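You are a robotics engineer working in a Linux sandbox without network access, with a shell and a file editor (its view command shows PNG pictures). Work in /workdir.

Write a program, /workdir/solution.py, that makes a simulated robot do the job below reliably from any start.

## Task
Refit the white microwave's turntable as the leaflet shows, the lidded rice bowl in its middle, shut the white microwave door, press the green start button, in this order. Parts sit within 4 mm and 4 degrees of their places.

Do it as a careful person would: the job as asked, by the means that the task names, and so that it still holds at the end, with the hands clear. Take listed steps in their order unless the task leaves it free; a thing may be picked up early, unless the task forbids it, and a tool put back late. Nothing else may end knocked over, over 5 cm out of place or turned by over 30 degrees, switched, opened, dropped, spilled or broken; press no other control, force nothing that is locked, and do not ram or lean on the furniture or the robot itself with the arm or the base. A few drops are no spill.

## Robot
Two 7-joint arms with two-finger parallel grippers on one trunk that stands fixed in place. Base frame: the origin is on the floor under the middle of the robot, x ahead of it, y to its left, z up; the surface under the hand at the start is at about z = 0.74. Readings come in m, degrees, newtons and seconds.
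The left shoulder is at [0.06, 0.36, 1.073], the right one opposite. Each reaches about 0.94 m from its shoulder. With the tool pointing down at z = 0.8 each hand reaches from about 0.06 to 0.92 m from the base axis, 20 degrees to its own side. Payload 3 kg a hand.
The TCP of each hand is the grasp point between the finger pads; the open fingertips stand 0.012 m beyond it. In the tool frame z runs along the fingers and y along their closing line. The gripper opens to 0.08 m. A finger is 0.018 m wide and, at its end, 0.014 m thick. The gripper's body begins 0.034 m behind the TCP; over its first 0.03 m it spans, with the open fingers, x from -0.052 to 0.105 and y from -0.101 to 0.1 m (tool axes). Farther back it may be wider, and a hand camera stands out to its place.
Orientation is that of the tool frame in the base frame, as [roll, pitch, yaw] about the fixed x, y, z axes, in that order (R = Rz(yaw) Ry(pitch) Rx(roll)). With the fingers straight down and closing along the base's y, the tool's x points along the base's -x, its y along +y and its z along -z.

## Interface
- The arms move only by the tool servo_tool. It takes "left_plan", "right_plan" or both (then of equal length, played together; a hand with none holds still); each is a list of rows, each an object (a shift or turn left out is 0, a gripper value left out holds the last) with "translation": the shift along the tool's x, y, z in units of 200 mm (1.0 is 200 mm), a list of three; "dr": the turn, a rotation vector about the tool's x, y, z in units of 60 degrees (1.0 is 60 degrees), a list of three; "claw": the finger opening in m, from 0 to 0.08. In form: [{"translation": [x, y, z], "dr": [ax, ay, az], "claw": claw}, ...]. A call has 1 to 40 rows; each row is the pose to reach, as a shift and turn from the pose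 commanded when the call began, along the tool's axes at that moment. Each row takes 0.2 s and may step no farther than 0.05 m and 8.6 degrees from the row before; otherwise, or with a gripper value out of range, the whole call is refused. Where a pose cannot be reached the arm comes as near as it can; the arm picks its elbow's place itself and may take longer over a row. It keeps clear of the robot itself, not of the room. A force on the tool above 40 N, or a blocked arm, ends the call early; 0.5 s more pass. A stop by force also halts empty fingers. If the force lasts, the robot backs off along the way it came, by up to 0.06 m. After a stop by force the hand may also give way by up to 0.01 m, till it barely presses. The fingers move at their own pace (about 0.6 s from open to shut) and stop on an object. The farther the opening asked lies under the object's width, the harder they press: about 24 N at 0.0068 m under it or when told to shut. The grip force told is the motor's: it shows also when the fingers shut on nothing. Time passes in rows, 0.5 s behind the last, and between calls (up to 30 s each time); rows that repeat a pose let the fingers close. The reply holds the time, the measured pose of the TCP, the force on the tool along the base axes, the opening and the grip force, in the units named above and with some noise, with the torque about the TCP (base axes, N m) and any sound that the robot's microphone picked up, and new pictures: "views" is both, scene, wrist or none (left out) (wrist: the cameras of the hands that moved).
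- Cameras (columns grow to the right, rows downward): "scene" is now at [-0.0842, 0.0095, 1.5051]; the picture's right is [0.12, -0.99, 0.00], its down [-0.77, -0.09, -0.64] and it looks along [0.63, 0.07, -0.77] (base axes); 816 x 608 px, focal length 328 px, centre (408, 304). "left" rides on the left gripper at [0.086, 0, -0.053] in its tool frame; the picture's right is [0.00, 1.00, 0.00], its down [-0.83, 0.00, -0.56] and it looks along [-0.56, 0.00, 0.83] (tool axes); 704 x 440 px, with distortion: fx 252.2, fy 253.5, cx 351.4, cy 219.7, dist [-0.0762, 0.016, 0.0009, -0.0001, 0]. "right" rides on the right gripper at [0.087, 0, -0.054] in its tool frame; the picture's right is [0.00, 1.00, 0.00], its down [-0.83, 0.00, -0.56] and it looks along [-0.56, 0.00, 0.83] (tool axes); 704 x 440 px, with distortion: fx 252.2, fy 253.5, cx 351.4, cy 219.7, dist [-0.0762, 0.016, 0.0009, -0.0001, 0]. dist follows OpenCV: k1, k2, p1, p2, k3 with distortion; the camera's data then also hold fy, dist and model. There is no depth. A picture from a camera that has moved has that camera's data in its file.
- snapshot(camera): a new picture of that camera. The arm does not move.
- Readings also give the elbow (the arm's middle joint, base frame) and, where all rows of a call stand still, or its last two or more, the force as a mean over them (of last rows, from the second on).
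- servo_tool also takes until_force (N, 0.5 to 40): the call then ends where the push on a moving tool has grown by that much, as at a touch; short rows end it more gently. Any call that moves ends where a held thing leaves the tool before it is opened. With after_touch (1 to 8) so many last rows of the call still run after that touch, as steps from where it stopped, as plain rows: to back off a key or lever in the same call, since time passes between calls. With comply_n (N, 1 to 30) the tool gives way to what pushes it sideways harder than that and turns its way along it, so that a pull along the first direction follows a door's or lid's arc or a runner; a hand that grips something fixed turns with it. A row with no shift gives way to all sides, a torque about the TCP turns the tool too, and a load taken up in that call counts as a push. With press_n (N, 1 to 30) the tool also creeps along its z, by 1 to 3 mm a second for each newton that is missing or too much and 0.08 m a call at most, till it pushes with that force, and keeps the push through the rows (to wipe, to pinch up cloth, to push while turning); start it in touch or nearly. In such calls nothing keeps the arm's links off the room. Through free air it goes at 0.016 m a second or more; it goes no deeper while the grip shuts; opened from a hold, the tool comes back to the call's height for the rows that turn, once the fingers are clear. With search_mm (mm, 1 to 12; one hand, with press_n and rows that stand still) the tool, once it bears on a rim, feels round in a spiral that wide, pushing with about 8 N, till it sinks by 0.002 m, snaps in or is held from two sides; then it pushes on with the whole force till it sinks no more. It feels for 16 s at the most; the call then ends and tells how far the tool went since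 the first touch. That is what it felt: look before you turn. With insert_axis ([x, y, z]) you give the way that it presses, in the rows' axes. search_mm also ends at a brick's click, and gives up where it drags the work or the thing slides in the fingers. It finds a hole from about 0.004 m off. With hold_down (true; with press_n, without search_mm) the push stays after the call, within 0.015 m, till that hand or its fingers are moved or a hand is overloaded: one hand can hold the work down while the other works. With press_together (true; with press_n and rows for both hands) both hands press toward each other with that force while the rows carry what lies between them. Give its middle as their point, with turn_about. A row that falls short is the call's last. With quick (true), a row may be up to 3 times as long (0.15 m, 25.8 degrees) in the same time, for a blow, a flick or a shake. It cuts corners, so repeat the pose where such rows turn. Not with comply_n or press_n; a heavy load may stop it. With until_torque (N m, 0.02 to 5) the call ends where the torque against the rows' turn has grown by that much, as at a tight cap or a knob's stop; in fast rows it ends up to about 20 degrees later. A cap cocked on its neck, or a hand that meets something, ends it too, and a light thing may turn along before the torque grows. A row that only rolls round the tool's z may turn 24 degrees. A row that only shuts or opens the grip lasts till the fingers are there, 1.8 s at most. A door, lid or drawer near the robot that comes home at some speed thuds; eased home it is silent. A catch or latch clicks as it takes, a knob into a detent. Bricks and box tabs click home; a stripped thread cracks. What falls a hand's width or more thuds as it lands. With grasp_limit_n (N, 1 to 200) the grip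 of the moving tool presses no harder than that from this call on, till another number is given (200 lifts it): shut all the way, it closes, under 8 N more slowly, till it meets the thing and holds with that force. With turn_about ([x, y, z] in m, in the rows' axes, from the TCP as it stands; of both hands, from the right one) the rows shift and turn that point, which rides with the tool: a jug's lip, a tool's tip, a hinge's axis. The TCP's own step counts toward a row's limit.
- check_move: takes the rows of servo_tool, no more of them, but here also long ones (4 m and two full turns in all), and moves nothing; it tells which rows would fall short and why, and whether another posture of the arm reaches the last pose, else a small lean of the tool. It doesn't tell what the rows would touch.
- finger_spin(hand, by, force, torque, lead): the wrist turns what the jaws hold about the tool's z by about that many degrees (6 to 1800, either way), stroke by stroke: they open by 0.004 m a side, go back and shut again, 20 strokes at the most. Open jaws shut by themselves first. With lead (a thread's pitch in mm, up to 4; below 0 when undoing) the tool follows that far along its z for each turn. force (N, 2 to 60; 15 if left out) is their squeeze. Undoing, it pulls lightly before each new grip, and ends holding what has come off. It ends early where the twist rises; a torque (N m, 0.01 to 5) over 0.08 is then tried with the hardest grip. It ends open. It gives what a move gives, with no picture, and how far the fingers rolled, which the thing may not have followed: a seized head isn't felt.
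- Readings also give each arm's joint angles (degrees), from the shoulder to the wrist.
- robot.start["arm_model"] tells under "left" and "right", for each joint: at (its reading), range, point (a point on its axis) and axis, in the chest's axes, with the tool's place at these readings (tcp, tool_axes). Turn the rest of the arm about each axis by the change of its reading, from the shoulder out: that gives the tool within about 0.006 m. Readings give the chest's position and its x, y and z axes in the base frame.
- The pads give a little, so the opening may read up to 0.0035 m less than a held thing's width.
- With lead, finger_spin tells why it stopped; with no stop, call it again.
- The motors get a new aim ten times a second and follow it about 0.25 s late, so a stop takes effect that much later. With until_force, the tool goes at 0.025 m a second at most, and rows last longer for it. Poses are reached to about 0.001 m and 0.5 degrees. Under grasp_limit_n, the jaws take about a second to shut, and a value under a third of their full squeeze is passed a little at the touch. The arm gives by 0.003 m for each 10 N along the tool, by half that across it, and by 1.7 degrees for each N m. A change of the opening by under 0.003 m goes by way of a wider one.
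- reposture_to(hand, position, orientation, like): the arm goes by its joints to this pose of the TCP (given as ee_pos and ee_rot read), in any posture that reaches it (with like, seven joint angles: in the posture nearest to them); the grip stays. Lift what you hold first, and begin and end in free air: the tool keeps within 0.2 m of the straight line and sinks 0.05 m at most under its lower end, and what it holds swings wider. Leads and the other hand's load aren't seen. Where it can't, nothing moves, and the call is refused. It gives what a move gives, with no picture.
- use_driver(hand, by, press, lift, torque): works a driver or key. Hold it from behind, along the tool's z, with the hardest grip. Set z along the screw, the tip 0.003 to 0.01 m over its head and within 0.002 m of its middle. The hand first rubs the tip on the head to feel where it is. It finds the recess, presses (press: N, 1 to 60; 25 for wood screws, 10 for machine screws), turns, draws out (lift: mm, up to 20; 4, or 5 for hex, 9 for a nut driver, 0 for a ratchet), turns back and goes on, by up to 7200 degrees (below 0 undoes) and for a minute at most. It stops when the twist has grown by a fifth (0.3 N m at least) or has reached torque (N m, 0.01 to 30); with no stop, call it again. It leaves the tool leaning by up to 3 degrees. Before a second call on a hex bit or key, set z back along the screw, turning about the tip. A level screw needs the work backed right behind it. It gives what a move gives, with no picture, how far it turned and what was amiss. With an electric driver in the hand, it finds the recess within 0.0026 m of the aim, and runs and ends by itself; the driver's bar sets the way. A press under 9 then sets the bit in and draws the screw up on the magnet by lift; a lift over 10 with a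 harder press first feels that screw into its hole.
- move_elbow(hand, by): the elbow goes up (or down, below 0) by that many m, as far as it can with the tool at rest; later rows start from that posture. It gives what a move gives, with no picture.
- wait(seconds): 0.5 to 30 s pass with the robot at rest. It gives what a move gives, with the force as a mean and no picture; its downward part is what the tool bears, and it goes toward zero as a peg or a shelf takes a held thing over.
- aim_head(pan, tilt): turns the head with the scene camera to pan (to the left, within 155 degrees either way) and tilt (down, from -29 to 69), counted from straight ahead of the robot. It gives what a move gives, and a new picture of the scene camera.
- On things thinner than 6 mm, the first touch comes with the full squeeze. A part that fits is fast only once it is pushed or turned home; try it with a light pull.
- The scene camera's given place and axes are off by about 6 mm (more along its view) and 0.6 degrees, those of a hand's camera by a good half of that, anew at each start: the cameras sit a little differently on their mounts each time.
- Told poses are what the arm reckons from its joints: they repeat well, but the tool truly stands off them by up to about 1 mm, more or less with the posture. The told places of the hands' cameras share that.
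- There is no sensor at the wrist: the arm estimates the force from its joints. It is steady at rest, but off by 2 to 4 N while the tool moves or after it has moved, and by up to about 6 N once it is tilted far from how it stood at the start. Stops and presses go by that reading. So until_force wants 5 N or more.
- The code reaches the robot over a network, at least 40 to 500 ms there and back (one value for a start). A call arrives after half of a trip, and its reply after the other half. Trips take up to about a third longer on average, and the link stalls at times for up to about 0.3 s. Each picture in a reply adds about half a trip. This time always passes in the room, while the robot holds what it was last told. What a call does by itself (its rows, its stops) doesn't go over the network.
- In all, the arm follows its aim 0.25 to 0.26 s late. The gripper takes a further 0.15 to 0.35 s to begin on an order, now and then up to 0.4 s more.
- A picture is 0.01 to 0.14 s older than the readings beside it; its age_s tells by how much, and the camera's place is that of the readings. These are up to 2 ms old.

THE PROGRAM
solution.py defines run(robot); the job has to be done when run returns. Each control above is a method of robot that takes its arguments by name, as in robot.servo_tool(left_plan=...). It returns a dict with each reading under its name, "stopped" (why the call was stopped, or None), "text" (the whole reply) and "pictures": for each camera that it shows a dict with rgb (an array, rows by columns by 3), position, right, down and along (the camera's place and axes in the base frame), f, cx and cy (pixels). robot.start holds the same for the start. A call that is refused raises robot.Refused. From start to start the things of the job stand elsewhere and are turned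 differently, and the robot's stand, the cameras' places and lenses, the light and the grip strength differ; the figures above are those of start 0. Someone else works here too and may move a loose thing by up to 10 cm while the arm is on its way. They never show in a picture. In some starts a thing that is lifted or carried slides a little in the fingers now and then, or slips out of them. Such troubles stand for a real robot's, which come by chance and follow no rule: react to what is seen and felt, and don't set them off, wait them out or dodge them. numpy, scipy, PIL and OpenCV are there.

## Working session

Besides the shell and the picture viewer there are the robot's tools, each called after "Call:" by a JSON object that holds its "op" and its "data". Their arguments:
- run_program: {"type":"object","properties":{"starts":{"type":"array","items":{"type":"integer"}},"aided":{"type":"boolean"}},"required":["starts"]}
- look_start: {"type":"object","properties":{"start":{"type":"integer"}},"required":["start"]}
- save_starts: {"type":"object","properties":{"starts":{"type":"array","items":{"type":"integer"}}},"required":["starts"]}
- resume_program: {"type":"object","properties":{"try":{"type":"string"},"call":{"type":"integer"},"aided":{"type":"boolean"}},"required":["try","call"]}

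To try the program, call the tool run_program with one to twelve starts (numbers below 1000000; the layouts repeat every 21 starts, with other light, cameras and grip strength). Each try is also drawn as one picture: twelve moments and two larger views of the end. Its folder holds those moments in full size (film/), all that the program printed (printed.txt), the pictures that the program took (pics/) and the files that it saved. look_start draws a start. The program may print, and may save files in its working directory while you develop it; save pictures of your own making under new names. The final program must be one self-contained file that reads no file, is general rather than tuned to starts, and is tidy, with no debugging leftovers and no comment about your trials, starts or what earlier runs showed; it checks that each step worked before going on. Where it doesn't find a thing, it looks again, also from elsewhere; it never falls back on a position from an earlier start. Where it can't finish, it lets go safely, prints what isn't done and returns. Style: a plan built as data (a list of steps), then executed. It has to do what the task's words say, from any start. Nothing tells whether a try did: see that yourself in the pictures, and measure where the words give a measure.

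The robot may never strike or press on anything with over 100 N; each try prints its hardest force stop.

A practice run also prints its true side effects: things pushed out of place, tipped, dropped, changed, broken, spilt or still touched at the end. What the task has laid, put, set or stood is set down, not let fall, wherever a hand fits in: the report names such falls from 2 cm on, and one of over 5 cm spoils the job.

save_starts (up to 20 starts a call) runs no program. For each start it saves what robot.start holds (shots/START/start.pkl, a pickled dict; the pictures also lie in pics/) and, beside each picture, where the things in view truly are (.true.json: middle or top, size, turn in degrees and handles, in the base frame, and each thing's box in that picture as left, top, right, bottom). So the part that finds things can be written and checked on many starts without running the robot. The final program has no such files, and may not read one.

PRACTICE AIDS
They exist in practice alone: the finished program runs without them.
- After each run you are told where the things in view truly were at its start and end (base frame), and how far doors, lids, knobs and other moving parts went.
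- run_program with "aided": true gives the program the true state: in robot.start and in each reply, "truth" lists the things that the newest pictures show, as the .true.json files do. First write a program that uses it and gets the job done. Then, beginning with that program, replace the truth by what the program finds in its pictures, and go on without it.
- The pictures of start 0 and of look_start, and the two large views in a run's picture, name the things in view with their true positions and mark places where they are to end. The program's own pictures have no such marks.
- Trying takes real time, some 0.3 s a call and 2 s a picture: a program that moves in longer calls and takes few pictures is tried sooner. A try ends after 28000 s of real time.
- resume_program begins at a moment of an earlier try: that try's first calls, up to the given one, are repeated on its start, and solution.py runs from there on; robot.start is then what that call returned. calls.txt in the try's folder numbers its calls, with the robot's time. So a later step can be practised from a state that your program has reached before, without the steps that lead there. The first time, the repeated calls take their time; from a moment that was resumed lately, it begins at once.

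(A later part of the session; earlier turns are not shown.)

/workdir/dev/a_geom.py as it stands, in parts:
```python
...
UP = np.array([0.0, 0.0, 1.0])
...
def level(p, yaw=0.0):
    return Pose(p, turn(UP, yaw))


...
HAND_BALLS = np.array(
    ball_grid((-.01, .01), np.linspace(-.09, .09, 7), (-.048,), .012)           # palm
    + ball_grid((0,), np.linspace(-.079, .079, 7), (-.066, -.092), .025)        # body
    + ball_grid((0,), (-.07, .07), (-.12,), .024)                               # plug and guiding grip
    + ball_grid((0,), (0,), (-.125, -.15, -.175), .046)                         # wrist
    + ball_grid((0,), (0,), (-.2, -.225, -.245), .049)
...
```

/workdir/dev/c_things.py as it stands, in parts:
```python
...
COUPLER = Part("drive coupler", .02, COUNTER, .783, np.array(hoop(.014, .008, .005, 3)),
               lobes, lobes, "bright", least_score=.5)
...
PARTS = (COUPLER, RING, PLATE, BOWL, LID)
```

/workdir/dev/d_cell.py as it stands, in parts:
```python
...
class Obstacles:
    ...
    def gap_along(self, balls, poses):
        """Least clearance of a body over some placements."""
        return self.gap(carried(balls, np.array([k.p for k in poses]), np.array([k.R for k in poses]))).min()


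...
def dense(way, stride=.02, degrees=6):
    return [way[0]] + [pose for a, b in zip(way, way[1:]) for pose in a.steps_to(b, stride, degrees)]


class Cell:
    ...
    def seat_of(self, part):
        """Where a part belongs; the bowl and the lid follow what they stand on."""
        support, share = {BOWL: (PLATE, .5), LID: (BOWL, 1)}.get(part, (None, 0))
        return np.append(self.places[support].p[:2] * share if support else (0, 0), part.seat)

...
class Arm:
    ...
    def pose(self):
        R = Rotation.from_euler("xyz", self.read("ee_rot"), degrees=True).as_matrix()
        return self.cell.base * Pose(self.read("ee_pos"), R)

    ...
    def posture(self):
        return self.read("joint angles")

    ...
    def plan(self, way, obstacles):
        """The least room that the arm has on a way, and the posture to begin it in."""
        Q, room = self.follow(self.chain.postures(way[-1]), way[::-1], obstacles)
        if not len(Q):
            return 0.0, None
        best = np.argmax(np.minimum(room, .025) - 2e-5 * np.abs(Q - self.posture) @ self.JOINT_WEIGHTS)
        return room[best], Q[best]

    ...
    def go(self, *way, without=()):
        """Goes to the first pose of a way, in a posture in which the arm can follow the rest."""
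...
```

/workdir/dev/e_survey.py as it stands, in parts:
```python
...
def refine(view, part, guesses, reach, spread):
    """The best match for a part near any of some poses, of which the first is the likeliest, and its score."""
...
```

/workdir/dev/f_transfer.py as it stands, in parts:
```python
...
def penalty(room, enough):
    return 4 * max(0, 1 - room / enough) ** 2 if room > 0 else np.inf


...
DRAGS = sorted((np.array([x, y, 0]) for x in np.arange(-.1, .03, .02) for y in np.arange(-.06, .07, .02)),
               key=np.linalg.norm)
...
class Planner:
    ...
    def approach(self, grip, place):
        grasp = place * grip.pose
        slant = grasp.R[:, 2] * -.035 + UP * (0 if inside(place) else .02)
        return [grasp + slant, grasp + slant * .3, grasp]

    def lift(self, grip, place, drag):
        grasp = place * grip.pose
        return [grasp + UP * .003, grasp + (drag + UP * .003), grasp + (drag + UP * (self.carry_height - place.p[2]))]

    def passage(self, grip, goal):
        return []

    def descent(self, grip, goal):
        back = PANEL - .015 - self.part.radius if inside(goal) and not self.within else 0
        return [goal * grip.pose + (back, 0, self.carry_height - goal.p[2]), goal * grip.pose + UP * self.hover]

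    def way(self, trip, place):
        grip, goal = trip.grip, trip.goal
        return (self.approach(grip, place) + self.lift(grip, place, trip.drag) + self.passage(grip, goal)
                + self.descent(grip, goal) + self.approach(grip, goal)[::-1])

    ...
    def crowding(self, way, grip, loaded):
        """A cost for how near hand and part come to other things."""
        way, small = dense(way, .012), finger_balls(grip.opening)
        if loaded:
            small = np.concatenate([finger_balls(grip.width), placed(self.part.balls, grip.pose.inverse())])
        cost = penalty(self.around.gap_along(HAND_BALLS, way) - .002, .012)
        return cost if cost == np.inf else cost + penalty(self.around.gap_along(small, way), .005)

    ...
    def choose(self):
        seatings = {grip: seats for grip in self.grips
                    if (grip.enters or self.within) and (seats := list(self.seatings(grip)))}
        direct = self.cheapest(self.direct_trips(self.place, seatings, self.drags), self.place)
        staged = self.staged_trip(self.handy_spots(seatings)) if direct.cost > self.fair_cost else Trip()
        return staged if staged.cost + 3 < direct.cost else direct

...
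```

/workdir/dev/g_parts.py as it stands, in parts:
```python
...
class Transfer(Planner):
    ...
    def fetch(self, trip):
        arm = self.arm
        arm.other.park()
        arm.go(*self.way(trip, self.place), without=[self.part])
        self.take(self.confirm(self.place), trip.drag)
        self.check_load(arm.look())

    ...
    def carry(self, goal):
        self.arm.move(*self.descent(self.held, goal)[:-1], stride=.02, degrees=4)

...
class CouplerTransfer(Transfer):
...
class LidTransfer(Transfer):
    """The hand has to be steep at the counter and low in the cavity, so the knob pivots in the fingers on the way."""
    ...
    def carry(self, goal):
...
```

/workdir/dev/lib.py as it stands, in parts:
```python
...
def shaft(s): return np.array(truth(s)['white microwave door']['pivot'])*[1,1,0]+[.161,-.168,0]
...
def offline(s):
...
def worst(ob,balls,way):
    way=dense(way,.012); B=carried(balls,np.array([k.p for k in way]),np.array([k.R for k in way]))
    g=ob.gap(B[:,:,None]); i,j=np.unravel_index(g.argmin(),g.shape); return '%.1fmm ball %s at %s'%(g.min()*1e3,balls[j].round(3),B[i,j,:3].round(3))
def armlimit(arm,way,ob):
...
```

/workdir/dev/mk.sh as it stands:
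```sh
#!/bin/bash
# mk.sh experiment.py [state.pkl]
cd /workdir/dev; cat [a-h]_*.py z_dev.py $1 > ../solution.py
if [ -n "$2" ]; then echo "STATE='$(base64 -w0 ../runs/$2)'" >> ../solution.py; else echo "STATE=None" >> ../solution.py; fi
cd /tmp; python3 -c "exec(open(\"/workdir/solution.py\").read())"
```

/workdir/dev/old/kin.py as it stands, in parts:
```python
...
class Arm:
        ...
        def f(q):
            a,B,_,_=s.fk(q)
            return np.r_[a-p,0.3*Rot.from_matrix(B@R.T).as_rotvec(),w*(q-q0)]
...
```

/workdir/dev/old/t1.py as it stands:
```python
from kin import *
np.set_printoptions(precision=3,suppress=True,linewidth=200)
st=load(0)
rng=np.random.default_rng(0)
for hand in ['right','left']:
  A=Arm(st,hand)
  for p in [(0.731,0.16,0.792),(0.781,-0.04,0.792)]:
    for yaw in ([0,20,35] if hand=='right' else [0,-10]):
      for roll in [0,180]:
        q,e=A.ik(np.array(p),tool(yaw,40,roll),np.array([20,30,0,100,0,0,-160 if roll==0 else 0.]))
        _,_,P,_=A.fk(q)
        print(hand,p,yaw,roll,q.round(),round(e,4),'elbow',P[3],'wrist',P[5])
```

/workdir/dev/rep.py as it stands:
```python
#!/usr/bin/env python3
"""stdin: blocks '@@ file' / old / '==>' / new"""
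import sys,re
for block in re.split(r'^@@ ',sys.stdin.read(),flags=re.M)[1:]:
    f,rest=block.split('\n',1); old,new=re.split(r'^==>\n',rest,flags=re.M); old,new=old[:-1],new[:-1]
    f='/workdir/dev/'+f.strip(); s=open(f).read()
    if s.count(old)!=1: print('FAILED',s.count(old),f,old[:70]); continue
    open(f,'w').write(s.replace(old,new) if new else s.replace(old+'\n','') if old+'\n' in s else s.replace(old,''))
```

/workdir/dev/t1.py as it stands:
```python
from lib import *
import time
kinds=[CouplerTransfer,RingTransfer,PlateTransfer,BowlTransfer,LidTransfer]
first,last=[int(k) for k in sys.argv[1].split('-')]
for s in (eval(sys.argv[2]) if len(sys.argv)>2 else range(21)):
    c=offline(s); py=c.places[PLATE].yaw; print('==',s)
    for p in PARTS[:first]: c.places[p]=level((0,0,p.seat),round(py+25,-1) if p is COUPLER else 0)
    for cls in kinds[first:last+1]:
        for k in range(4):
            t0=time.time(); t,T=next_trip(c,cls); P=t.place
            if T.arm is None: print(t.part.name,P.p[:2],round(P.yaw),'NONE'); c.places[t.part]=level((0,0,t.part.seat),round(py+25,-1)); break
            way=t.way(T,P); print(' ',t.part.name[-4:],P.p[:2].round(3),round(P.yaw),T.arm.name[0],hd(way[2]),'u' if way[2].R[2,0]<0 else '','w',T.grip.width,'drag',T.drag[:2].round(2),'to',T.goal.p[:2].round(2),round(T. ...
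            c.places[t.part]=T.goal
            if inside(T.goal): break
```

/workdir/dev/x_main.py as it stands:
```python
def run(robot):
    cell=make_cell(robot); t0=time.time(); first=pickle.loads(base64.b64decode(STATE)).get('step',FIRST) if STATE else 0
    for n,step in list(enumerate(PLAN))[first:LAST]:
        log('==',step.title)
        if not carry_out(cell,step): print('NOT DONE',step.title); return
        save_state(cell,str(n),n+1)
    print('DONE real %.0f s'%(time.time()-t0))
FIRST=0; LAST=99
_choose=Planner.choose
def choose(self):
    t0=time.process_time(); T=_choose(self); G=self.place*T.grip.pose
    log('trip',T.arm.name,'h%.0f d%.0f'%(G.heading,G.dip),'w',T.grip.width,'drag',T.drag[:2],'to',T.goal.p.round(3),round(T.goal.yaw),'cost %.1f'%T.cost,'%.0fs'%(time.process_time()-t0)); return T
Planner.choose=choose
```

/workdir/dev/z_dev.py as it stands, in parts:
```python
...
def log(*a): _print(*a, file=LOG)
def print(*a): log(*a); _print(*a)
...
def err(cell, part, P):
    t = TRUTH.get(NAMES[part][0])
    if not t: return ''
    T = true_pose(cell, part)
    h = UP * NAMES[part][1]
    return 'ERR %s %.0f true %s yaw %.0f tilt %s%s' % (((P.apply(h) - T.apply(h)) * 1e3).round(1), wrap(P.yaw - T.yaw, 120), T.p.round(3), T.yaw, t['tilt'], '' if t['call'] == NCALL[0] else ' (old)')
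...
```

```bash
cd /workdir/dev; export OMP_NUM_THREADS=1 OPENBLAS_NUM_THREADS=1; pkill -f t1.py; cat > t8.py <<'E'
from lib import *
for s in [0,2,5,6,7,11,12]:
    c=offline(s); t=CouplerTransfer(c); g=[g for g in t.grips if g.enters and abs(g.pose.heading)<1][0]; print(s,shaft(s)[:2])
    for a in c.arms:
        out=[]
        for yaw in range(-30,41,10):
            S=level((0,0,COUPLER.seat),yaw); way=t.descent(g,S)+t.approach(g,S)[::-1]; r=armlimit(a,way,t.around)
            out.append('%d:'%yaw+('-' if r=='no plan' else '%.0f(L%d %.0f,%s %.0f)'%(r[0]*1e3,r[1][1],r[1][0]*1e3,r[2][1],r[2][0])))
        print('  ',a.name[0],' '.join(out))
print([(y,round(1e3*float(t.around.gap_along(HAND_BALLS,dense(t.descent(g,level((0,0,COUPLER.seat),y))+t.approach(g,level((0,0,COUPLER.seat),y))[::-1]))))) for y in range(-40,41,10)])
print(worst(t.around,HAND_BALLS,t.descent(g,level((0,0,COUPLER.seat),0))+t.approach(g,level((0,0,COUPLER.seat),0))[::-1]))
for s in [12,15,20,13,17]:
    c=offline(s)
    for p in PARTS[:4]: c.places[p]=level((0,0,p.seat))
    t=LidTransfer(c); T=t.choose(); print(s,T.arm.name,armlimit(T.arm,t.way(T,t.place),t.around))
E
python3 t8.py
```

```text
0 [0.731 0.16 ]
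   l -30:- -20:- -10:- 0:- 10:7(L12 27,j6 5) 20:24(L10 25,j6 18) 30:16(L10 16,j4 29) 40:21(L10 21,j2 28)
   r -30:- -20:18(L12 18,j2 17) -10:22(L12 36,j2 16) 0:22(L10 28,j2 16) 10:24(L11 29,j2 18) 20:21(L12 23,j6 15) 30:5(L12 12,j6 3) 40:5(L10 4,j7 7)
2 [0.781 0.11 ]
   l -30:- -20:2(L10 2,j7 4) -10:- 0:3(L12 5,j6 2) 10:18(L12 26,j6 13) 20:25(L10 25,j6 26) 30:17(L10 17,j2 24) 40:18(L10 18,j2 20)
   r -30:- -20:23(L12 24,j2 16) -10:27(L12 26,j2 21) 0:22(L10 22,j2 20) 10:26(L10 25,j6 21) 20:13(L12 20,j6 9) 30:2(L12 16,j6 0) 40:1(L10 0,j7 9)
5 [0.781 0.06 ]
   l -30:- -20:- -10:- 0:11(L12 17,j6 8) 10:28(L10 28,j6 20) 20:13(L10 14,j2 25) 30:13(L10 14,j2 23) 40:20(L10 20,j2 20)
   r -30:18(L10 22,j2 13) -20:23(L12 39,j2 17) -10:28(L10 28,j2 21) 0:25(L11 25,j2 21) 10:17(L11 20,j6 12) 20:5(L11 13,j6 3) 30:7(L10 5,j7 5) 40:-
6 [0.781 0.01 ]
   l -30:1(L10 14,j2 -0) -20:4(L10 3,j7 4) -10:3(L12 8,j6 1) 0:20(L10 27,j6 14) 10:29(L12 29,j2 26) 20:30(L10 33,j2 22) 30:24(L10 24,j2 18) 40:21(L12 22,j2 15)
   r -30:17(L10 17,j2 17) -20:28(L12 42,j2 21) -10:33(L10 47,j2 25) 0:25(L10 25,j6 18) 10:11(L10 14,j6 7) 20:3(L10 -0,j7 5) 30:- 40:-
7 [0.731 0.06 ]
   l -30:- -20:- -10:- 0:10(L12 11,j6 6) 10:27(L12 29,j6 20) 20:32(L10 32,j2 28) 30:25(L12 25,j2 29) 40:23(L12 23,j2 22)
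   r -30:23(L10 23,j2 17) -20:26(L1 36,j2 19) -10:34(L12 42,j2 25) 0:33(L10 43,j2 24) 10:17(L11 28,j6 12) 20:3(L12 2,j6 1) 30:- 40:-
11 [ 0.781 -0.04 ]
   l -30:- -20:0(L10 -4,j7 2) -10:7(L5 12,j6 4) 0:19(L1 19,j2 16) 10:20(L0 20,j2 17) 20:17(L1 18,j2 12) 30:3(L12 3,j2 28) 40:-
   r -30:18(L10 18,j2 22) -20:32(L6 39,j2 24) -10:31(L10 48,j6 23) 0:16(L10 27,j6 11) 10:2(L10 10,j6 1) 20:- 30:3(L10 3,j2 3) 40:-
12 [0.681 0.11 ]
   l -30:- -20:- -10:- 0:0(L12 1,j6 -1) 10:17(L12 29,j6 12) 20:26(L0 26,j4 24) 30:16(L0 16,j4 28) 40:19(L12 19,j2 30)
   r -30:16(L1 16,j2 16) -20:17(L1 17,j2 22) -10:14(L1 14,j2 24) 0:20(L10 20,j2 28) 10:27(L11 27,j6 20) 20:8(L12 18,j6 5) 30:5(L10 4,j7 6) 40:-
[(-40, -58), (-30, -26), (-20, 7), (-10, 7), (0, 7), (10, 7), (20, 7), (30, -1), (40, -23)]
6.7mm ball [-0.047 -0.008 -0.05   0.007] at [-0.079  0.008  0.796]
12 left (np.float64(0.006), (0.007, 0, array([-0.75, -0.04,  1.17]), 15), (3.7, 'j6', 48, array([-78., -74., 112., 141.,   8., -29.,  75.])), 58)
15 left (np.float64(0.006), (0.007, 0, array([-0.75, -0.04,  1.17]), 42), (3.7, 'j6', 50, array([-77., -74., 112., 141.,   8., -29.,  76.])), 60)
20 right (np.float64(0.01), (0.012, 1, array([-0.74, -0.18,  1.18]), 41), (9.2, 'j4', 13, array([-48., -42.,  96., 165., -19.,   3., 101.])), 59)
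13 right (np.float64(0.01), (0.005, 10, array([-0.4 ,  0.08,  1.01]), 41), (-5.9, 'j6', 33, array([  62.,   31.,  -11.,   89.,  136.,  -39., -101.])), 59)
17 right (np.float64(0.008), (0.018, 10, array([-0.2 ,  0.06,  1.01]), 56), (2.5, 'j5', 47, array([103.,  83., -73., 106., 161.,  16., -79.])), 60)
```

```bash
cd /workdir/dev; export OMP_NUM_THREADS=1 OPENBLAS_NUM_THREADS=1; python3 rep.py <<'E'
@@ f_transfer.py
    fair_cost = np.inf      # above this, a stop on the counter for a new grip is considered
==>
    fair_cost = np.inf      # above this, a stop on the counter for a new grip is considered
    may_swing = True        # whether the arm may take up another posture with the part in hand
@@ f_transfer.py
    def way(self, trip, place):
        grip, goal = trip.grip, trip.goal
        return (self.approach(grip, place) + self.lift(grip, place, trip.drag) + self.passage(grip, goal)
                + self.descent(grip, goal) + self.approach(grip, goal)[::-1])
==>
    def onward(self, grip, goal):
        return self.passage(grip, goal) + self.descent(grip, goal) + self.approach(grip, goal)[::-1]

    def legs(self, trip, place):
        """The ways that the arm has to follow without a change of posture."""
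        first = self.approach(trip.grip, place) + self.lift(trip.grip, place, trip.drag)
        second = self.onward(trip.grip, trip.goal)
        return [first, second] if self.may_swing else [first + second]
@@ f_transfer.py
            self.hover, self.carry_height, self.drags = self.hop, self.part.seat + self.hop, DRAGS[:1]
==>
            self.hover, self.carry_height = self.hop, self.part.seat + self.hop
            self.drags, self.may_swing = DRAGS[:1], False
@@ f_transfer.py
                onward = self.passage(grip, trip.goal) + self.descent(grip, trip.goal)
                cost += self.crowding([self.lift(grip, place, trip.drag)[-1], onward[0]], grip, True) / 2
                cost += sum(1 + 2 * (grip is failed.grip) for failed in self.cell.failures if arm is failed.arm)
                cost += cost < best.cost and 2 * penalty(arm.plan(self.way(trip, place), self.around)[0], .018)
==>
                crossing = [self.lift(grip, place, trip.drag)[-1], self.onward(grip, trip.goal)[0]]
                cost += self.crowding(crossing, grip, True) / 2
                cost += sum(1 + 2 * (grip is failed.grip) for failed in self.cell.failures if arm is failed.arm)
                for leg in self.legs(trip, place):
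                    cost += cost < best.cost and 2 * penalty(arm.plan(leg, self.around)[0], .02)
@@ g_parts.py
        arm.go(*self.way(trip, self.place), without=[self.part])
==>
        arm.go(*self.legs(trip, self.place)[0], without=[self.part])
@@ g_parts.py
            self.fetch(trip)
            self.carry(trip.goal)
==>
            self.fetch(trip)
            if self.may_swing:
                self.arm.go(*self.onward(self.held, trip.goal))
            self.carry(trip.goal)
@@ g_parts.py
        return [up, high] if self.within else [up, aside, aside + UP * .015]
==>
        return [up, high] if self.within else [up, aside, aside + UP * .015, up + (-.27 - place.p[0], 0, .09)]
@@ g_parts.py
        lead = [level((-.27, self.place.p[1], .83), self.place.yaw) * grip.pose,
                under + (-.08, -.06, -.06), under + UP * -.01]
==>
        lead = [under + (-.08, -.04, -.06), under + UP * -.01]
@@ t1.py
way=t.way(T,P); print
==>
L=t.legs(T,P); way=sum(L,[]); print
@@ t1.py
'room %.0f'%(1e3*T.arm.plan(way,t.around)[0])
==>
'room',[round(1e3*T.arm.plan(l,t.around)[0]) for l in L]
E
(python3 t1.py 0-1 [0,2,5,12,14,20] > /tmp/t2.txt 2>&1 &); python3 t1.py 4-4 2>&1 | sed 's/  */ /g' | paste - -; sleep 60; sed 's/  */ /g' /tmp/t2.txt
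```

```text
== 0	 lid [-0.206 -0.272] 5 r h5 d47 u w 0.021 drag [-0.04 0. ] to [0. 0.] 0 h0 d22 cost 7.1 room [19, 18] gap 5 4 1s
== 1	 lid [-0.187 -0.272] -3 r h-3 d47 u w 0.021 drag [-0.04 -0.04] to [0. 0.] 0 h0 d22 cost 7.5 room [21, 18] gap 5 4 1s
== 2	 lid [-0.228 -0.273] 6 r h51 d47 u w 0.021 drag [-0.02 0. ] to [0. 0.] -40 h5 d22 cost 4.4 room [42, 20] gap 10 4 1s
== 3	 lid [-0.192 -0.275] -7 r h-7 d47 u w 0.021 drag [-0.04 0. ] to [0. 0.] 0 h0 d22 cost 7.3 room [35, 20] gap 5 4 1s
== 4	 lid [-0.217 -0.276] -3 r h42 d47 u w 0.021 drag [-0.02 0. ] to [0. 0.] -40 h5 d22 cost 4.9 room [26, 20] gap 9 4 1s
== 5	 lid [-0.223 -0.271] -8 r h52 d47 u w 0.021 drag [-0.02 0. ] to [0. 0.] -60 h0 d22 cost 5.8 room [38, 22] gap 6 4 1s
== 6	 lid [-0.236 -0.276] 8 r h53 d47 u w 0.021 drag [0. 0.] to [0. 0.] -50 h-5 d22 cost 3.8 room [35, 21] gap 14 4 1s
== 7	 lid [-0.225 -0.267] 0 r h45 d47 u w 0.021 drag [-0.02 0. ] to [0. 0.] -40 h5 d22 cost 6.1 room [29, 20] gap 6 4 1s
== 8	 lid [-0.223 -0.28 ] -4 r h41 d47 u w 0.021 drag [-0.02 0. ] to [0. 0.] -40 h5 d22 cost 4.4 room [26, 20] gap 10 4 1s
== 9	 lid [-0.236 -0.262] 0 r h60 d47 u w 0.021 drag [0. 0.] to [0. 0.] -60 h0 d22 cost 5.6 room [28, 21] gap 6 4 1s
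== 10	 lid [-0.223 -0.282] -10 r h50 d47 u w 0.021 drag [-0.02 0. ] to [0. 0.] -60 h0 d22 cost 5.1 room [25, 18] gap 8 4 1s
== 11	 lid [-0.229 -0.275] 6 r h51 d47 u w 0.021 drag [-0.02 0. ] to [0. 0.] -50 h-5 d22 cost 4.2 room [33, 21] gap 11 4 1s
== 12	 lid [-0.232 -0.289] -3 r h42 d47 u w 0.021 drag [0. 0.] to [0. 0.] -60 h-15 d22 cost 5.4 room [21, 15] gap 19 3 2s
== 13	 lid [-0.203 -0.287] -6 r h39 d47 u w 0.021 drag [-0.04 0. ] to [0. 0.] -40 h5 d22 cost 6.5 room [25, 20] gap 6 4 1s
== 14	 lid [-0.223 -0.28 ] 2 r h47 d47 u w 0.021 drag [-0.02 0. ] to [0. 0.] -50 h-5 d22 cost 4.3 room [33, 21] gap 11 4 1s
== 15	 lid [-0.179 -0.298] 14 r h44 d47 u w 0.021 drag [-0.04 -0.02] to [0. 0.] -40 h-10 d22 cost 9.1 room [22, 13] gap 5 4 6s
== 16	 lid [-0.198 -0.272] -5 r h25 d47 u w 0.021 drag [-0.04 0. ] to [0. 0.] -30 h0 d22 cost 7.4 room [24, 21] gap 5 4 2s
== 17	 lid [-0.171 -0.288] -4 r h41 d47 u w 0.021 drag [-0.04 -0.04] to [0. 0.] -50 h-5 d22 cost 9.2 room [28, 21] gap 5 4 2s
== 18	 lid [-0.187 -0.277] 7 r h7 d47 u w 0.021 drag [-0.04 -0.04] to [0. 0.] 0 h0 d22 cost 7.5 room [19, 20] gap 5 4 1s
== 19	 lid [-0.202 -0.272] -1 r h-1 d47 u w 0.021 drag [-0.04 0. ] to [0. 0.] 0 h0 d22 cost 7.1 room [26, 20] gap 5 4 1s
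== 20	 lid [-0.208 -0.287] 0 r h-15 d47 u w 0.021 drag [-0.02 -0.02] to [0. 0.] 0 h-15 d22 cost 8.6 room [24, 15] gap 5 3 5s
== 0
 pler [-0.222 0.015] -3 r h57 d58 w 0.0337 drag [0. 0.] to [-0.34 -0.24] 0 h60 d58 cost 4.7 room [29, 28] gap 16 27 6s
 pler [-0.34 -0.24] 0 r h0 d40 w 0.0337 drag [0. 0.] to [0. 0.] 20 h20 d40 cost 3.5 room [27, 21] gap 21 7 1s
 ring [-0.238 0.054] 4 r h64 d42 w 0.006 drag [ 0. -0.02] to [0. 0.] -10 h50 d42 cost 7.1 room [25, 20] gap 8 6 3s
== 2
 pler [-0.226 0.077] -8 r h52 d44 w 0.0337 drag [0. 0.] to [-0.34 -0.28] 0 h60 d44 cost 5.9 room [27, 30] gap 10 11 5s
 pler [-0.34 -0.28] 0 r h0 d40 w 0.0337 drag [0. 0.] to [0. 0.] 20 h20 d40 cost 4.6 room [24, 13] gap 29 7 1s
 ring [-0.247 0.073] 5 r h75 d42 w 0.006 drag [ 0. -0.04] to [0. 0.] -20 h50 d42 cost 10.8 room [41, 22] gap 8 6 4s
== 5
 pler [-0.343 -0.271] -17 r h-17 d40 w 0.0337 drag [0. 0.] to [0. 0.] 10 h10 d40 cost 2.1 room [25, 17] gap 27 7 0s
 ring [-0.202 0.083] 150 r h80 d42 w 0.006 drag [-0.02 -0.04] to [0. 0.] 110 h40 d42 cost 6.8 room [56, 17] gap 8 8 2s
== 12
 pler [-0.176 -0.043] -10 r h-10 d70 w 0.0086 drag [0. 0.] to [-0.34 -0.04] -20 h-20 d70 cost 5.3 room [27, 57] gap 9 13 6s
 pler [-0.34 -0.04] -20 r h-20 d40 w 0.0337 drag [0. 0.] to [0. 0.] 10 h10 d40 cost 2.9 room [62, 27] gap 23 7 1s
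 ring [-0.233 0.066] -4 l h66 d42 w 0.006 drag [ 0. -0.04] to [0. 0.] -20 h50 d42 cost 13.3 room [30, 21] gap 6 6 4s
== 14
 pler [-0.359 -0.027] 180 r h-0 d44 w 0.0337 drag [0. 0.] to [-0.34 -0.24] -120 h60 d44 cost 5.2 room [36, 24] gap 22 11 6s
 pler [-0.34 -0.24] -120 l h-0 d40 w 0.0337 drag [0. 0.] to [0. 0.] -100 h20 d40 cost 4.4 room [50, 17] gap 21 7 0s
 ring [-0.211 0.059] 1 l h61 d42 w 0.006 drag [-0.02 -0.02] to [0. 0.] -10 h50 d42 cost 9.5 room [25, 27] gap 7 6 2s
== 20
 bowl [-0.311 -0.143] -2 r h-28 d30 w 0.005 drag [0. 0.] to [-0.34 -0.28] 0 h-26 d30 cost 2.4 room [58, 26] gap 25 25 13s
 pler [-0.179 -0.159] -4 r h-4 d58 u w 0.0337 drag [0. 0.] to [-0.34 -0.08] 0 h0 d58 cost 9.9 room [27, 32] gap 5 20 5s
 pler [-0.34 -0.08] 0 r h0 d40 w 0.0337 drag [0. 0.] to [0. 0.] 10 h10 d40 cost 3.7 room [43, 25] gap 29 7 0s
 ring [-0.203 0.07 ] -135 r h-25 d42 w 0.006 drag [-0.04 -0.04] to [0. 0.] -140 h-30 d42 cost 15.2 room [59, 20] gap 4 5 7s
```

```bash
cd /workdir/dev; python3 rep.py <<'E'
@@ e_survey.py
    free, s2 = refine(view, part, [place], .002, (.003, .003, .003, 2, 2, 2)); log('   free', free.p, 'tilt %.1f %.2f' % (free.tilt, s2), err(cell, part, free))
==>
    perched, s2 = refine(view, part, [place], .002, (.003, .003, .003, 2, 2, 2))
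    log('   free', perched.p, 'tilt %.1f %.2f' % (perched.tilt, s2), err(cell, part, perched))
@@ e_survey.py
        cell.places[part] = place
    return part in cell.places
==>
        cell.places[part] = perched if perched.tilt > 3.5 or perched.p[2] > part.seat + .004 else place
    return part in cell.places
@@ h_job.py
            return np.linalg.norm(cell.places[part].p - cell.seat_of(part)) < (.003 if attempt == 0 else .004)
==>
            place = cell.places[part]
            return np.linalg.norm(place.p - cell.seat_of(part)) < .0035 and place.tilt < 3.5
@@ x_main.py
    print('DONE real %.0f s'%(time.time()-t0))
==>
    print('DONE real %.0f s cpu %.0f'%(time.time()-t0,time.process_time()))
E
./mk.sh x_main.py; (for i in $(seq 1 40); do top -b -n 2 -d 5 | tail -n 30 | awk '$9>3 {printf "%s:%s ", $12, $9} END {print ""}'; sleep 55; done > /tmp/top.txt 2>&1 &)
```

```text
(no output)
```

Call:
{"op": "run_program", "data": {"starts": [8,17,15,11,7], "aided": true}}

```text
start 8: the program crashed; ended at 28 s after 15 calls; force stops 0; side effects: none; picture: runs/039_start8/film.png
truly, at the start (base frame, m): roller ring middle [0.523, 0.13, 0.747], turned -67.0 degrees; small glass turntable middle [0.6, -0.4, 0.784], turned -94.0 degrees; bowl of lemon rice middle [0.431, -0.073, 0.767], turned -94.0 degrees; splatter lid middle [0.508, -0.22, 0.758], turned -94.0 degrees; drive coupler middle [0.57, -0.086, 0.746], turned -143.0 degrees; white microwave door middle [0.402, 0.215, 0.89], turned to 90.0 degrees (shut 0.0, open 90.0); green start button middle [0.566, -0.185, 0.812], slid to -0.0 (shut 0.0, open 0.003); white microwave time dial middle [0.559, -0.163, 0.89], turned to 0.0 degrees (shut 0.0, open 300.0); turntable leaflet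 middle [0.742, -0.008, 1.153], turned -90.0 degrees; red stop button middle [0.566, -0.141, 0.812], slid to -0.0 (shut 0.0, open 0.003); drying stand middle [0.6, -0.4, 0.76], turned -94.0 degrees
truly, at the end (base frame, m): roller ring middle [0.523, 0.13, 0.747], turned -67.0 degrees; small glass turntable middle [0.6, -0.4, 0.784], turned -94.0 degrees; bowl of lemon rice middle [0.431, -0.073, 0.767], turned -94.0 degrees; splatter lid middle [0.508, -0.22, 0.758], turned -94.0 degrees; drive coupler middle [0.57, -0.086, 0.746], turned -143.0 degrees; white microwave door middle [0.402, 0.215, 0.89], turned to 90.0 degrees (shut 0.0, open 90.0); green start button middle [0.566, -0.185, 0.812], slid to -0.0 (shut 0.0, open 0.003); white microwave time dial middle [0.559, -0.163, 0.89], turned to 0.0 degrees (shut 0.0, open 300.0); red stop button middle [0.566, -0.141, 0.812], slid to -0.0 (shut 0.0, open 0.003); turntable leaflet middle [0.742, -0.008, 1.153], turned -90.0 degrees; turntable drive shaft middle [0.731, 0.06, 0.787], turned to 0.0 degrees (shut 0.0, open 90.0); drying stand middle [0.6, -0.4, 0.76], turned -94.0 degrees
truly, parts that move: white microwave door turns from 0 (shut) to 90 (open) degrees: 90 at the start, 90 to 90 on the way, 90 at the end; green start button slides from 0 (shut) to 3 (open) mm: -0 at the start, -0 to -0 on the way, -0 at the end; white microwave time dial turns from 0 (shut) to 300 (open) degrees: 0 at the start, 0 to 0 on the way, 0 at the end; red stop button slides from 0 (shut) to 3 (open) mm: -0 at the start, -0 to -0 on the way, -0 at the end; turntable drive shaft turns from 0 (shut) to 90 (open) degrees: 0 at the start, 0 to 0 on the way, 0 at the end
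Traceback (most recent call last):
  File "solution.py", line 1689, in run
    if not carry_out(cell,step): print('NOT DONE',step.title); return
           ~~~~~~~~~^^^^^^^^^^^
  File "solution.py", line 1593, in carry_out
    if step.act(cell, attempt):
       ~~~~~~~~^^^^^^^^^^^^^^^
  File "solution.py", line 1521, in act
    transfer, trip = next_trip(cell, kind)
                     ~~~~~~~~~^^^^^^^^^^^^
  File "solution.py", line 1497, in next_trip
    trip = transfer.choose()
  File "solution.py", line 1695, in choose
    t0=time.process_time(); T=_choose(self); G=self.place*T.grip.pose
                                                          ^^^^^^^^^^^
AttributeError: 'NoneType' object has no attribute 'pose'

start 17: the program crashed; ended at 442 s after 206 calls; force stops 0; side effects: none; picture: runs/039_start17/film.png
truly, at the start (base frame, m): roller ring middle [0.528, 0.063, 0.747], turned -81.0 degrees; small glass turntable middle [0.699, -0.46, 0.784], turned -94.0 degrees; bowl of lemon rice middle [0.492, -0.124, 0.767], turned -90.0 degrees; splatter lid middle [0.61, -0.278, 0.758], turned -94.0 degrees; drive coupler middle [0.492, 0.045, 0.746], turned -89.0 degrees; white microwave door middle [0.452, 0.165, 0.89], turned to 90.0 degrees (shut 0.0, open 90.0); green start button middle [0.616, -0.235, 0.812], slid to -0.0 (shut 0.0, open 0.003); white microwave time dial middle [0.609, -0.213, 0.89], turned to 0.0 degrees (shut 0.0, open 300.0); turntable leaflet middle [0.785, -0.055, 1.153], turned -87.0 degrees; red stop button middle [0.616, -0.191, 0.812], slid to -0.0 (shut 0.0, open 0.003); drying stand middle [0.699, -0.46, 0.76], turned -94.0 degrees
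truly, at the end (base frame, m): roller ring middle [0.685, -0.006, 0.788], turned -114.0 degrees; small glass turntable middle [0.699, -0.46, 0.784], turned -94.0 degrees; bowl of lemon rice middle [0.441, -0.188, 0.767], turned -94.0 degrees; splatter lid middle [0.61, -0.278, 0.758], turned -94.0 degrees; drive coupler middle [0.78, 0.007, 0.789], turned 158.0 degrees; white microwave door middle [0.452, 0.165, 0.89], turned to 90.0 degrees (shut 0.0, open 90.0); green start button middle [0.616, -0.235, 0.812], slid to -0.0 (shut 0.0, open 0.003); white microwave time dial middle [0.609, -0.213, 0.89], turned to 0.0 degrees (shut 0.0, open 300.0); red stop button middle [0.616, -0.191, 0.812], slid to -0.0 (shut 0.0, open 0.003); turntable leaflet middle [0.785, -0.055, 1.153], turned -87.0 degrees
truly, parts that move: white microwave door turns from 0 (shut) to 90 (open) degrees: 90 at the start, 90 to 90 on the way, 90 at the end; green start button slides from 0 (shut) to 3 (open) mm: -0 at the start, -0 to -0 on the way, -0 at the end; white microwave time dial turns from 0 (shut) to 300 (open) degrees: 0 at the start, 0 to 0 on the way, 0 at the end; red stop button slides from 0 (shut) to 3 (open) mm: -0 at the start, -0 to -0 on the way, -0 at the end; turntable drive shaft turns from 0 (shut) to 90 (open) degrees: 0 at the start, 0 to 0.2 on the way, 0.2 at the end
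put the drive coupler on the shaft: servo_tool was refused: 0.0801 is not a number from 0 to 0.08
lay the roller ring in its track: the right arm did not get through: stopped in row 13 (right hand): the held thing left the tool; the commanded pose is now the measured one
Traceback (most recent call last):
  File "solution.py", line 1689, in run
    if not carry_out(cell,step): print('NOT DONE',step.title); return
           ~~~~~~~~~^^^^^^^^^^^
  File "solution.py", line 1593, in carry_out
    if step.act(cell, attempt):
       ~~~~~~~~^^^^^^^^^^^^^^^
  File "solution.py", line 1521, in act
    transfer, trip = next_trip(cell, kind)
                     ~~~~~~~~~^^^^^^^^^^^^
  File "solution.py", line 1497, in next_trip
    trip = transfer.choose()
  File "solution.py", line 1695, in choose
    t0=time.process_time(); T=_choose(self); G=self.place*T.grip.pose
                                                          ^^^^^^^^^^^
AttributeError: 'NoneType' object has no attribute 'pose'

start 15: the program ran to its end; ended at 492 s after 254 calls; force stops 0; side effects: none; picture: runs/039_start15/film.png
truly, at the start (base frame, m): roller ring middle [0.434, 0.135, 0.747], turned -90.0 degrees; small glass turntable middle [0.645, -0.331, 0.784], turned -76.0 degrees; bowl of lemon rice middle [0.407, -0.028, 0.767], turned -94.0 degrees; splatter lid middle [0.502, -0.188, 0.758], turned -76.0 degrees; drive coupler middle [0.456, 0.109, 0.746], turned -64.0 degrees; white microwave door middle [0.352, 0.265, 0.89], turned to 90.0 degrees (shut 0.0, open 90.0); green start button middle [0.516, -0.135, 0.812], slid to -0.0 (shut 0.0, open 0.003); white microwave time dial middle [0.509, -0.113, 0.89], turned to 0.0 degrees (shut 0.0, open 300.0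); red stop button middle [0.516, -0.091, 0.812], slid to -0.0 (shut 0.0, open 0.003); turntable leaflet middle [0.672, 0.049, 1.153], turned -89.0 degrees; turntable drive shaft middle [0.681, 0.11, 0.787], turned to 0.0 degrees (shut 0.0, open 90.0); drying stand middle [0.645, -0.331, 0.76], turned -76.0 degrees
truly, at the end (base frame, m): roller ring middle [0.687, 0.111, 0.789], turned -100.0 degrees; drive coupler middle [0.678, 0.112, 0.789], turned 48.0 degrees; white microwave door middle [0.533, 0.109, 0.89], turned to -0.0 degrees (shut 0.0, open 90.0); green start button middle [0.516, -0.135, 0.812], slid to -0.0 (shut 0.0, open 0.003); red stop button middle [0.516, -0.091, 0.812], slid to -0.0 (shut 0.0, open 0.003); white microwave time dial middle [0.509, -0.113, 0.89], turned to 0.0 degrees (shut 0.0, open 300.0); drying stand middle [0.644, -0.331, 0.76], turned -76.0 degrees; turntable leaflet middle [0.672, 0.049, 1.153], turned -89.0 degrees
truly, parts that move: white microwave door turns from 0 (shut) to 90 (open) degrees: 90 at the start, -0 to 90 on the way, -0 at the end; green start button slides from 0 (shut) to 3 (open) mm: -0 at the start, -0 to 2.5 on the way, -0 at the end; white microwave time dial turns from 0 (shut) to 300 (open) degrees: 0 at the start, 0 to 0 on the way, 0 at the end; red stop button slides from 0 (shut) to 3 (open) mm: -0 at the start, -0 to -0 on the way, -0 at the end; turntable drive shaft turns from 0 (shut) to 90 (open) degrees: 0 at the start, 0 to 0.2 on the way, 0.2 at the end
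put the drive coupler on the shaft: the drive coupler has slipped
DONE real 917 s cpu 90

start 11: the program crashed; ended at 83 s after 36 calls; force stops 0; side effects: none; picture: runs/039_start11/film.png
truly, at the start (base frame, m): roller ring middle [0.526, 0.022, 0.747], turned -92.0 degrees; small glass turntable middle [0.674, -0.477, 0.784], turned -84.0 degrees; bowl of lemon rice middle [0.492, -0.174, 0.767], turned -90.0 degrees; splatter lid middle [0.552, -0.315, 0.758], turned -84.0 degrees; drive coupler middle [0.598, -0.125, 0.746], turned -71.0 degrees; white microwave door middle [0.452, 0.115, 0.89], turned to 90.0 degrees (shut 0.0, open 90.0); green start button middle [0.616, -0.285, 0.812], slid to -0.0 (shut 0.0, open 0.003); white microwave time dial middle [0.609, -0.263, 0.89], turned to 0.0 degrees (shut 0.0, open 300.0); turntable leaflet middle [0.784, -0.106, 1.153], turned -92.0 degrees; red stop button middle [0.616, -0.241, 0.812], slid to -0.0 (shut 0.0, open 0.003); drying stand middle [0.674, -0.477, 0.76], turned -84.0 degrees
truly, at the end (base frame, m): roller ring middle [0.526, 0.022, 0.747], turned -92.0 degrees; small glass turntable middle [0.674, -0.477, 0.784], turned -84.0 degrees; bowl of lemon rice middle [0.492, -0.174, 0.767], turned -90.0 degrees; splatter lid middle [0.552, -0.315, 0.758], turned -84.0 degrees; drive coupler middle [0.578, -0.202, 0.746], turned -70.0 degrees; white microwave door middle [0.452, 0.115, 0.89], turned to 90.0 degrees (shut 0.0, open 90.0); green start button middle [0.616, -0.285, 0.812], slid to -0.0 (shut 0.0, open 0.003); white microwave time dial middle [0.609, -0.263, 0.89], turned to 0.0 degrees (shut 0.0, open 300.0); red stop button middle [0.616,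 -0.241, 0.812], slid to -0.0 (shut 0.0, open 0.003); turntable leaflet middle [0.784, -0.106, 1.153], turned -92.0 degrees; drying stand middle [0.674, -0.477, 0.76], turned -84.0 degrees; turntable drive shaft middle [0.781, -0.04, 0.787], turned to 0.0 degrees (shut 0.0, open 90.0)
truly, parts that move: white microwave door turns from 0 (shut) to 90 (open) degrees: 90 at the start, 90 to 90 on the way, 90 at the end; green start button slides from 0 (shut) to 3 (open) mm: -0 at the start, -0 to -0 on the way, -0 at the end; white microwave time dial turns from 0 (shut) to 300 (open) degrees: 0 at the start, 0 to 0 on the way, 0 at the end; red stop button slides from 0 (shut) to 3 (open) mm: -0 at the start, -0 to -0 on the way, -0 at the end; turntable drive shaft turns from 0 (shut) to 90 (open) degrees: 0 at the start, 0 to 0 on the way, 0 at the end
put the drive coupler on the shaft: the drive coupler is no longer where it was
Traceback (most recent call last):
  File "solution.py", line 1689, in run
    if not carry_out(cell,step): print('NOT DONE',step.title); return
           ~~~~~~~~~^^^^^^^^^^^
  File "solution.py", line 1593, in carry_out
    if step.act(cell, attempt):
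       ~~~~~~~~^^^^^^^^^^^^^^^
  File "solution.py", line 1521, in act
    transfer, trip = next_trip(cell, kind)
                     ~~~~~~~~~^^^^^^^^^^^^
  File "solution.py", line 1497, in next_trip
    trip = transfer.choose()
  File "solution.py", line 1695, in choose
    t0=time.process_time(); T=_choose(self); G=self.place*T.grip.pose
                                                          ^^^^^^^^^^^
AttributeError: 'NoneType' object has no attribute 'pose'

start 7: the program ran to its end; ended at 543 s after 280 calls; force stops 0; side effects: none; picture: runs/039_start7/film.png
truly, at the start (base frame, m): roller ring middle [0.533, 0.115, 0.747], turned -82.0 degrees; small glass turntable middle [0.61, -0.381, 0.784], turned -90.0 degrees; bowl of lemon rice middle [0.442, -0.074, 0.767], turned -90.0 degrees; splatter lid middle [0.506, -0.207, 0.758], turned -90.0 degrees; drive coupler middle [0.59, 0.02, 0.746], turned -82.0 degrees; white microwave door middle [0.402, 0.215, 0.89], turned to 90.0 degrees (shut 0.0, open 90.0); green start button middle [0.566, -0.185, 0.812], slid to -0.0 (shut 0.0, open 0.003); white microwave time dial middle [0.559, -0.163, 0.89], turned to 0.0 degrees (shut 0.0, open 300.0); turntable leaflet middle [0.725, -0.004, 1.153], turned -89.0 degrees; red stop button middle [0.566, -0.141, 0.812], slid to -0.0 (shut 0.0, open 0.003); drying stand middle [0.61, -0.381, 0.76], turned -90.0 degrees
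truly, at the end (base frame, m): roller ring middle [0.739, 0.061, 0.789], turned -90.0 degrees; small glass turntable middle [0.61, -0.381, 0.784], turned -90.0 degrees; bowl of lemon rice middle [0.417, -0.033, 0.767], turned -89.0 degrees; splatter lid middle [0.506, -0.207, 0.758], turned -90.0 degrees; drive coupler middle [0.734, 0.061, 0.789], turned -70.0 degrees; white microwave door middle [0.402, 0.215, 0.89], turned to 90.0 degrees (shut 0.0, open 90.0); green start button middle [0.566, -0.185, 0.812], slid to -0.0 (shut 0.0, open 0.003); red stop button middle [0.566, -0.141, 0.812], slid to -0.0 (shut 0.0, open 0.003); white microwave time dial middle [0.559, -0.163, 0.89], turned to 0.0 degrees (shut 0.0, open 300.0); turntable leaflet middle [0.725, -0.004, 1.153], turned -89.0 degrees
truly, parts that move: white microwave door turns from 0 (shut) to 90 (open) degrees: 90 at the start, 90 to 90 on the way, 90 at the end; green start button slides from 0 (shut) to 3 (open) mm: -0 at the start, -0 to -0 on the way, -0 at the end; white microwave time dial turns from 0 (shut) to 300 (open) degrees: 0 at the start, 0 to 0 on the way, 0 at the end; red stop button slides from 0 (shut) to 3 (open) mm: -0 at the start, -0 to -0 on the way, -0 at the end; turntable drive shaft turns from 0 (shut) to 90 (open) degrees: 0 at the start, -0.1 to 0 on the way, -0.1 at the end
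lay the roller ring in its track: the roller ring has slipped
lay the roller ring in its track: the fingers met something on their way to the roller ring
lay the roller ring in its track: the fingers met something on their way to the roller ring
lay the roller ring in its track: the fingers met something on their way to the roller ring
lay the roller ring in its track: the fingers met something on their way to the roller ring
NOT DONE lay the roller ring in its track
```

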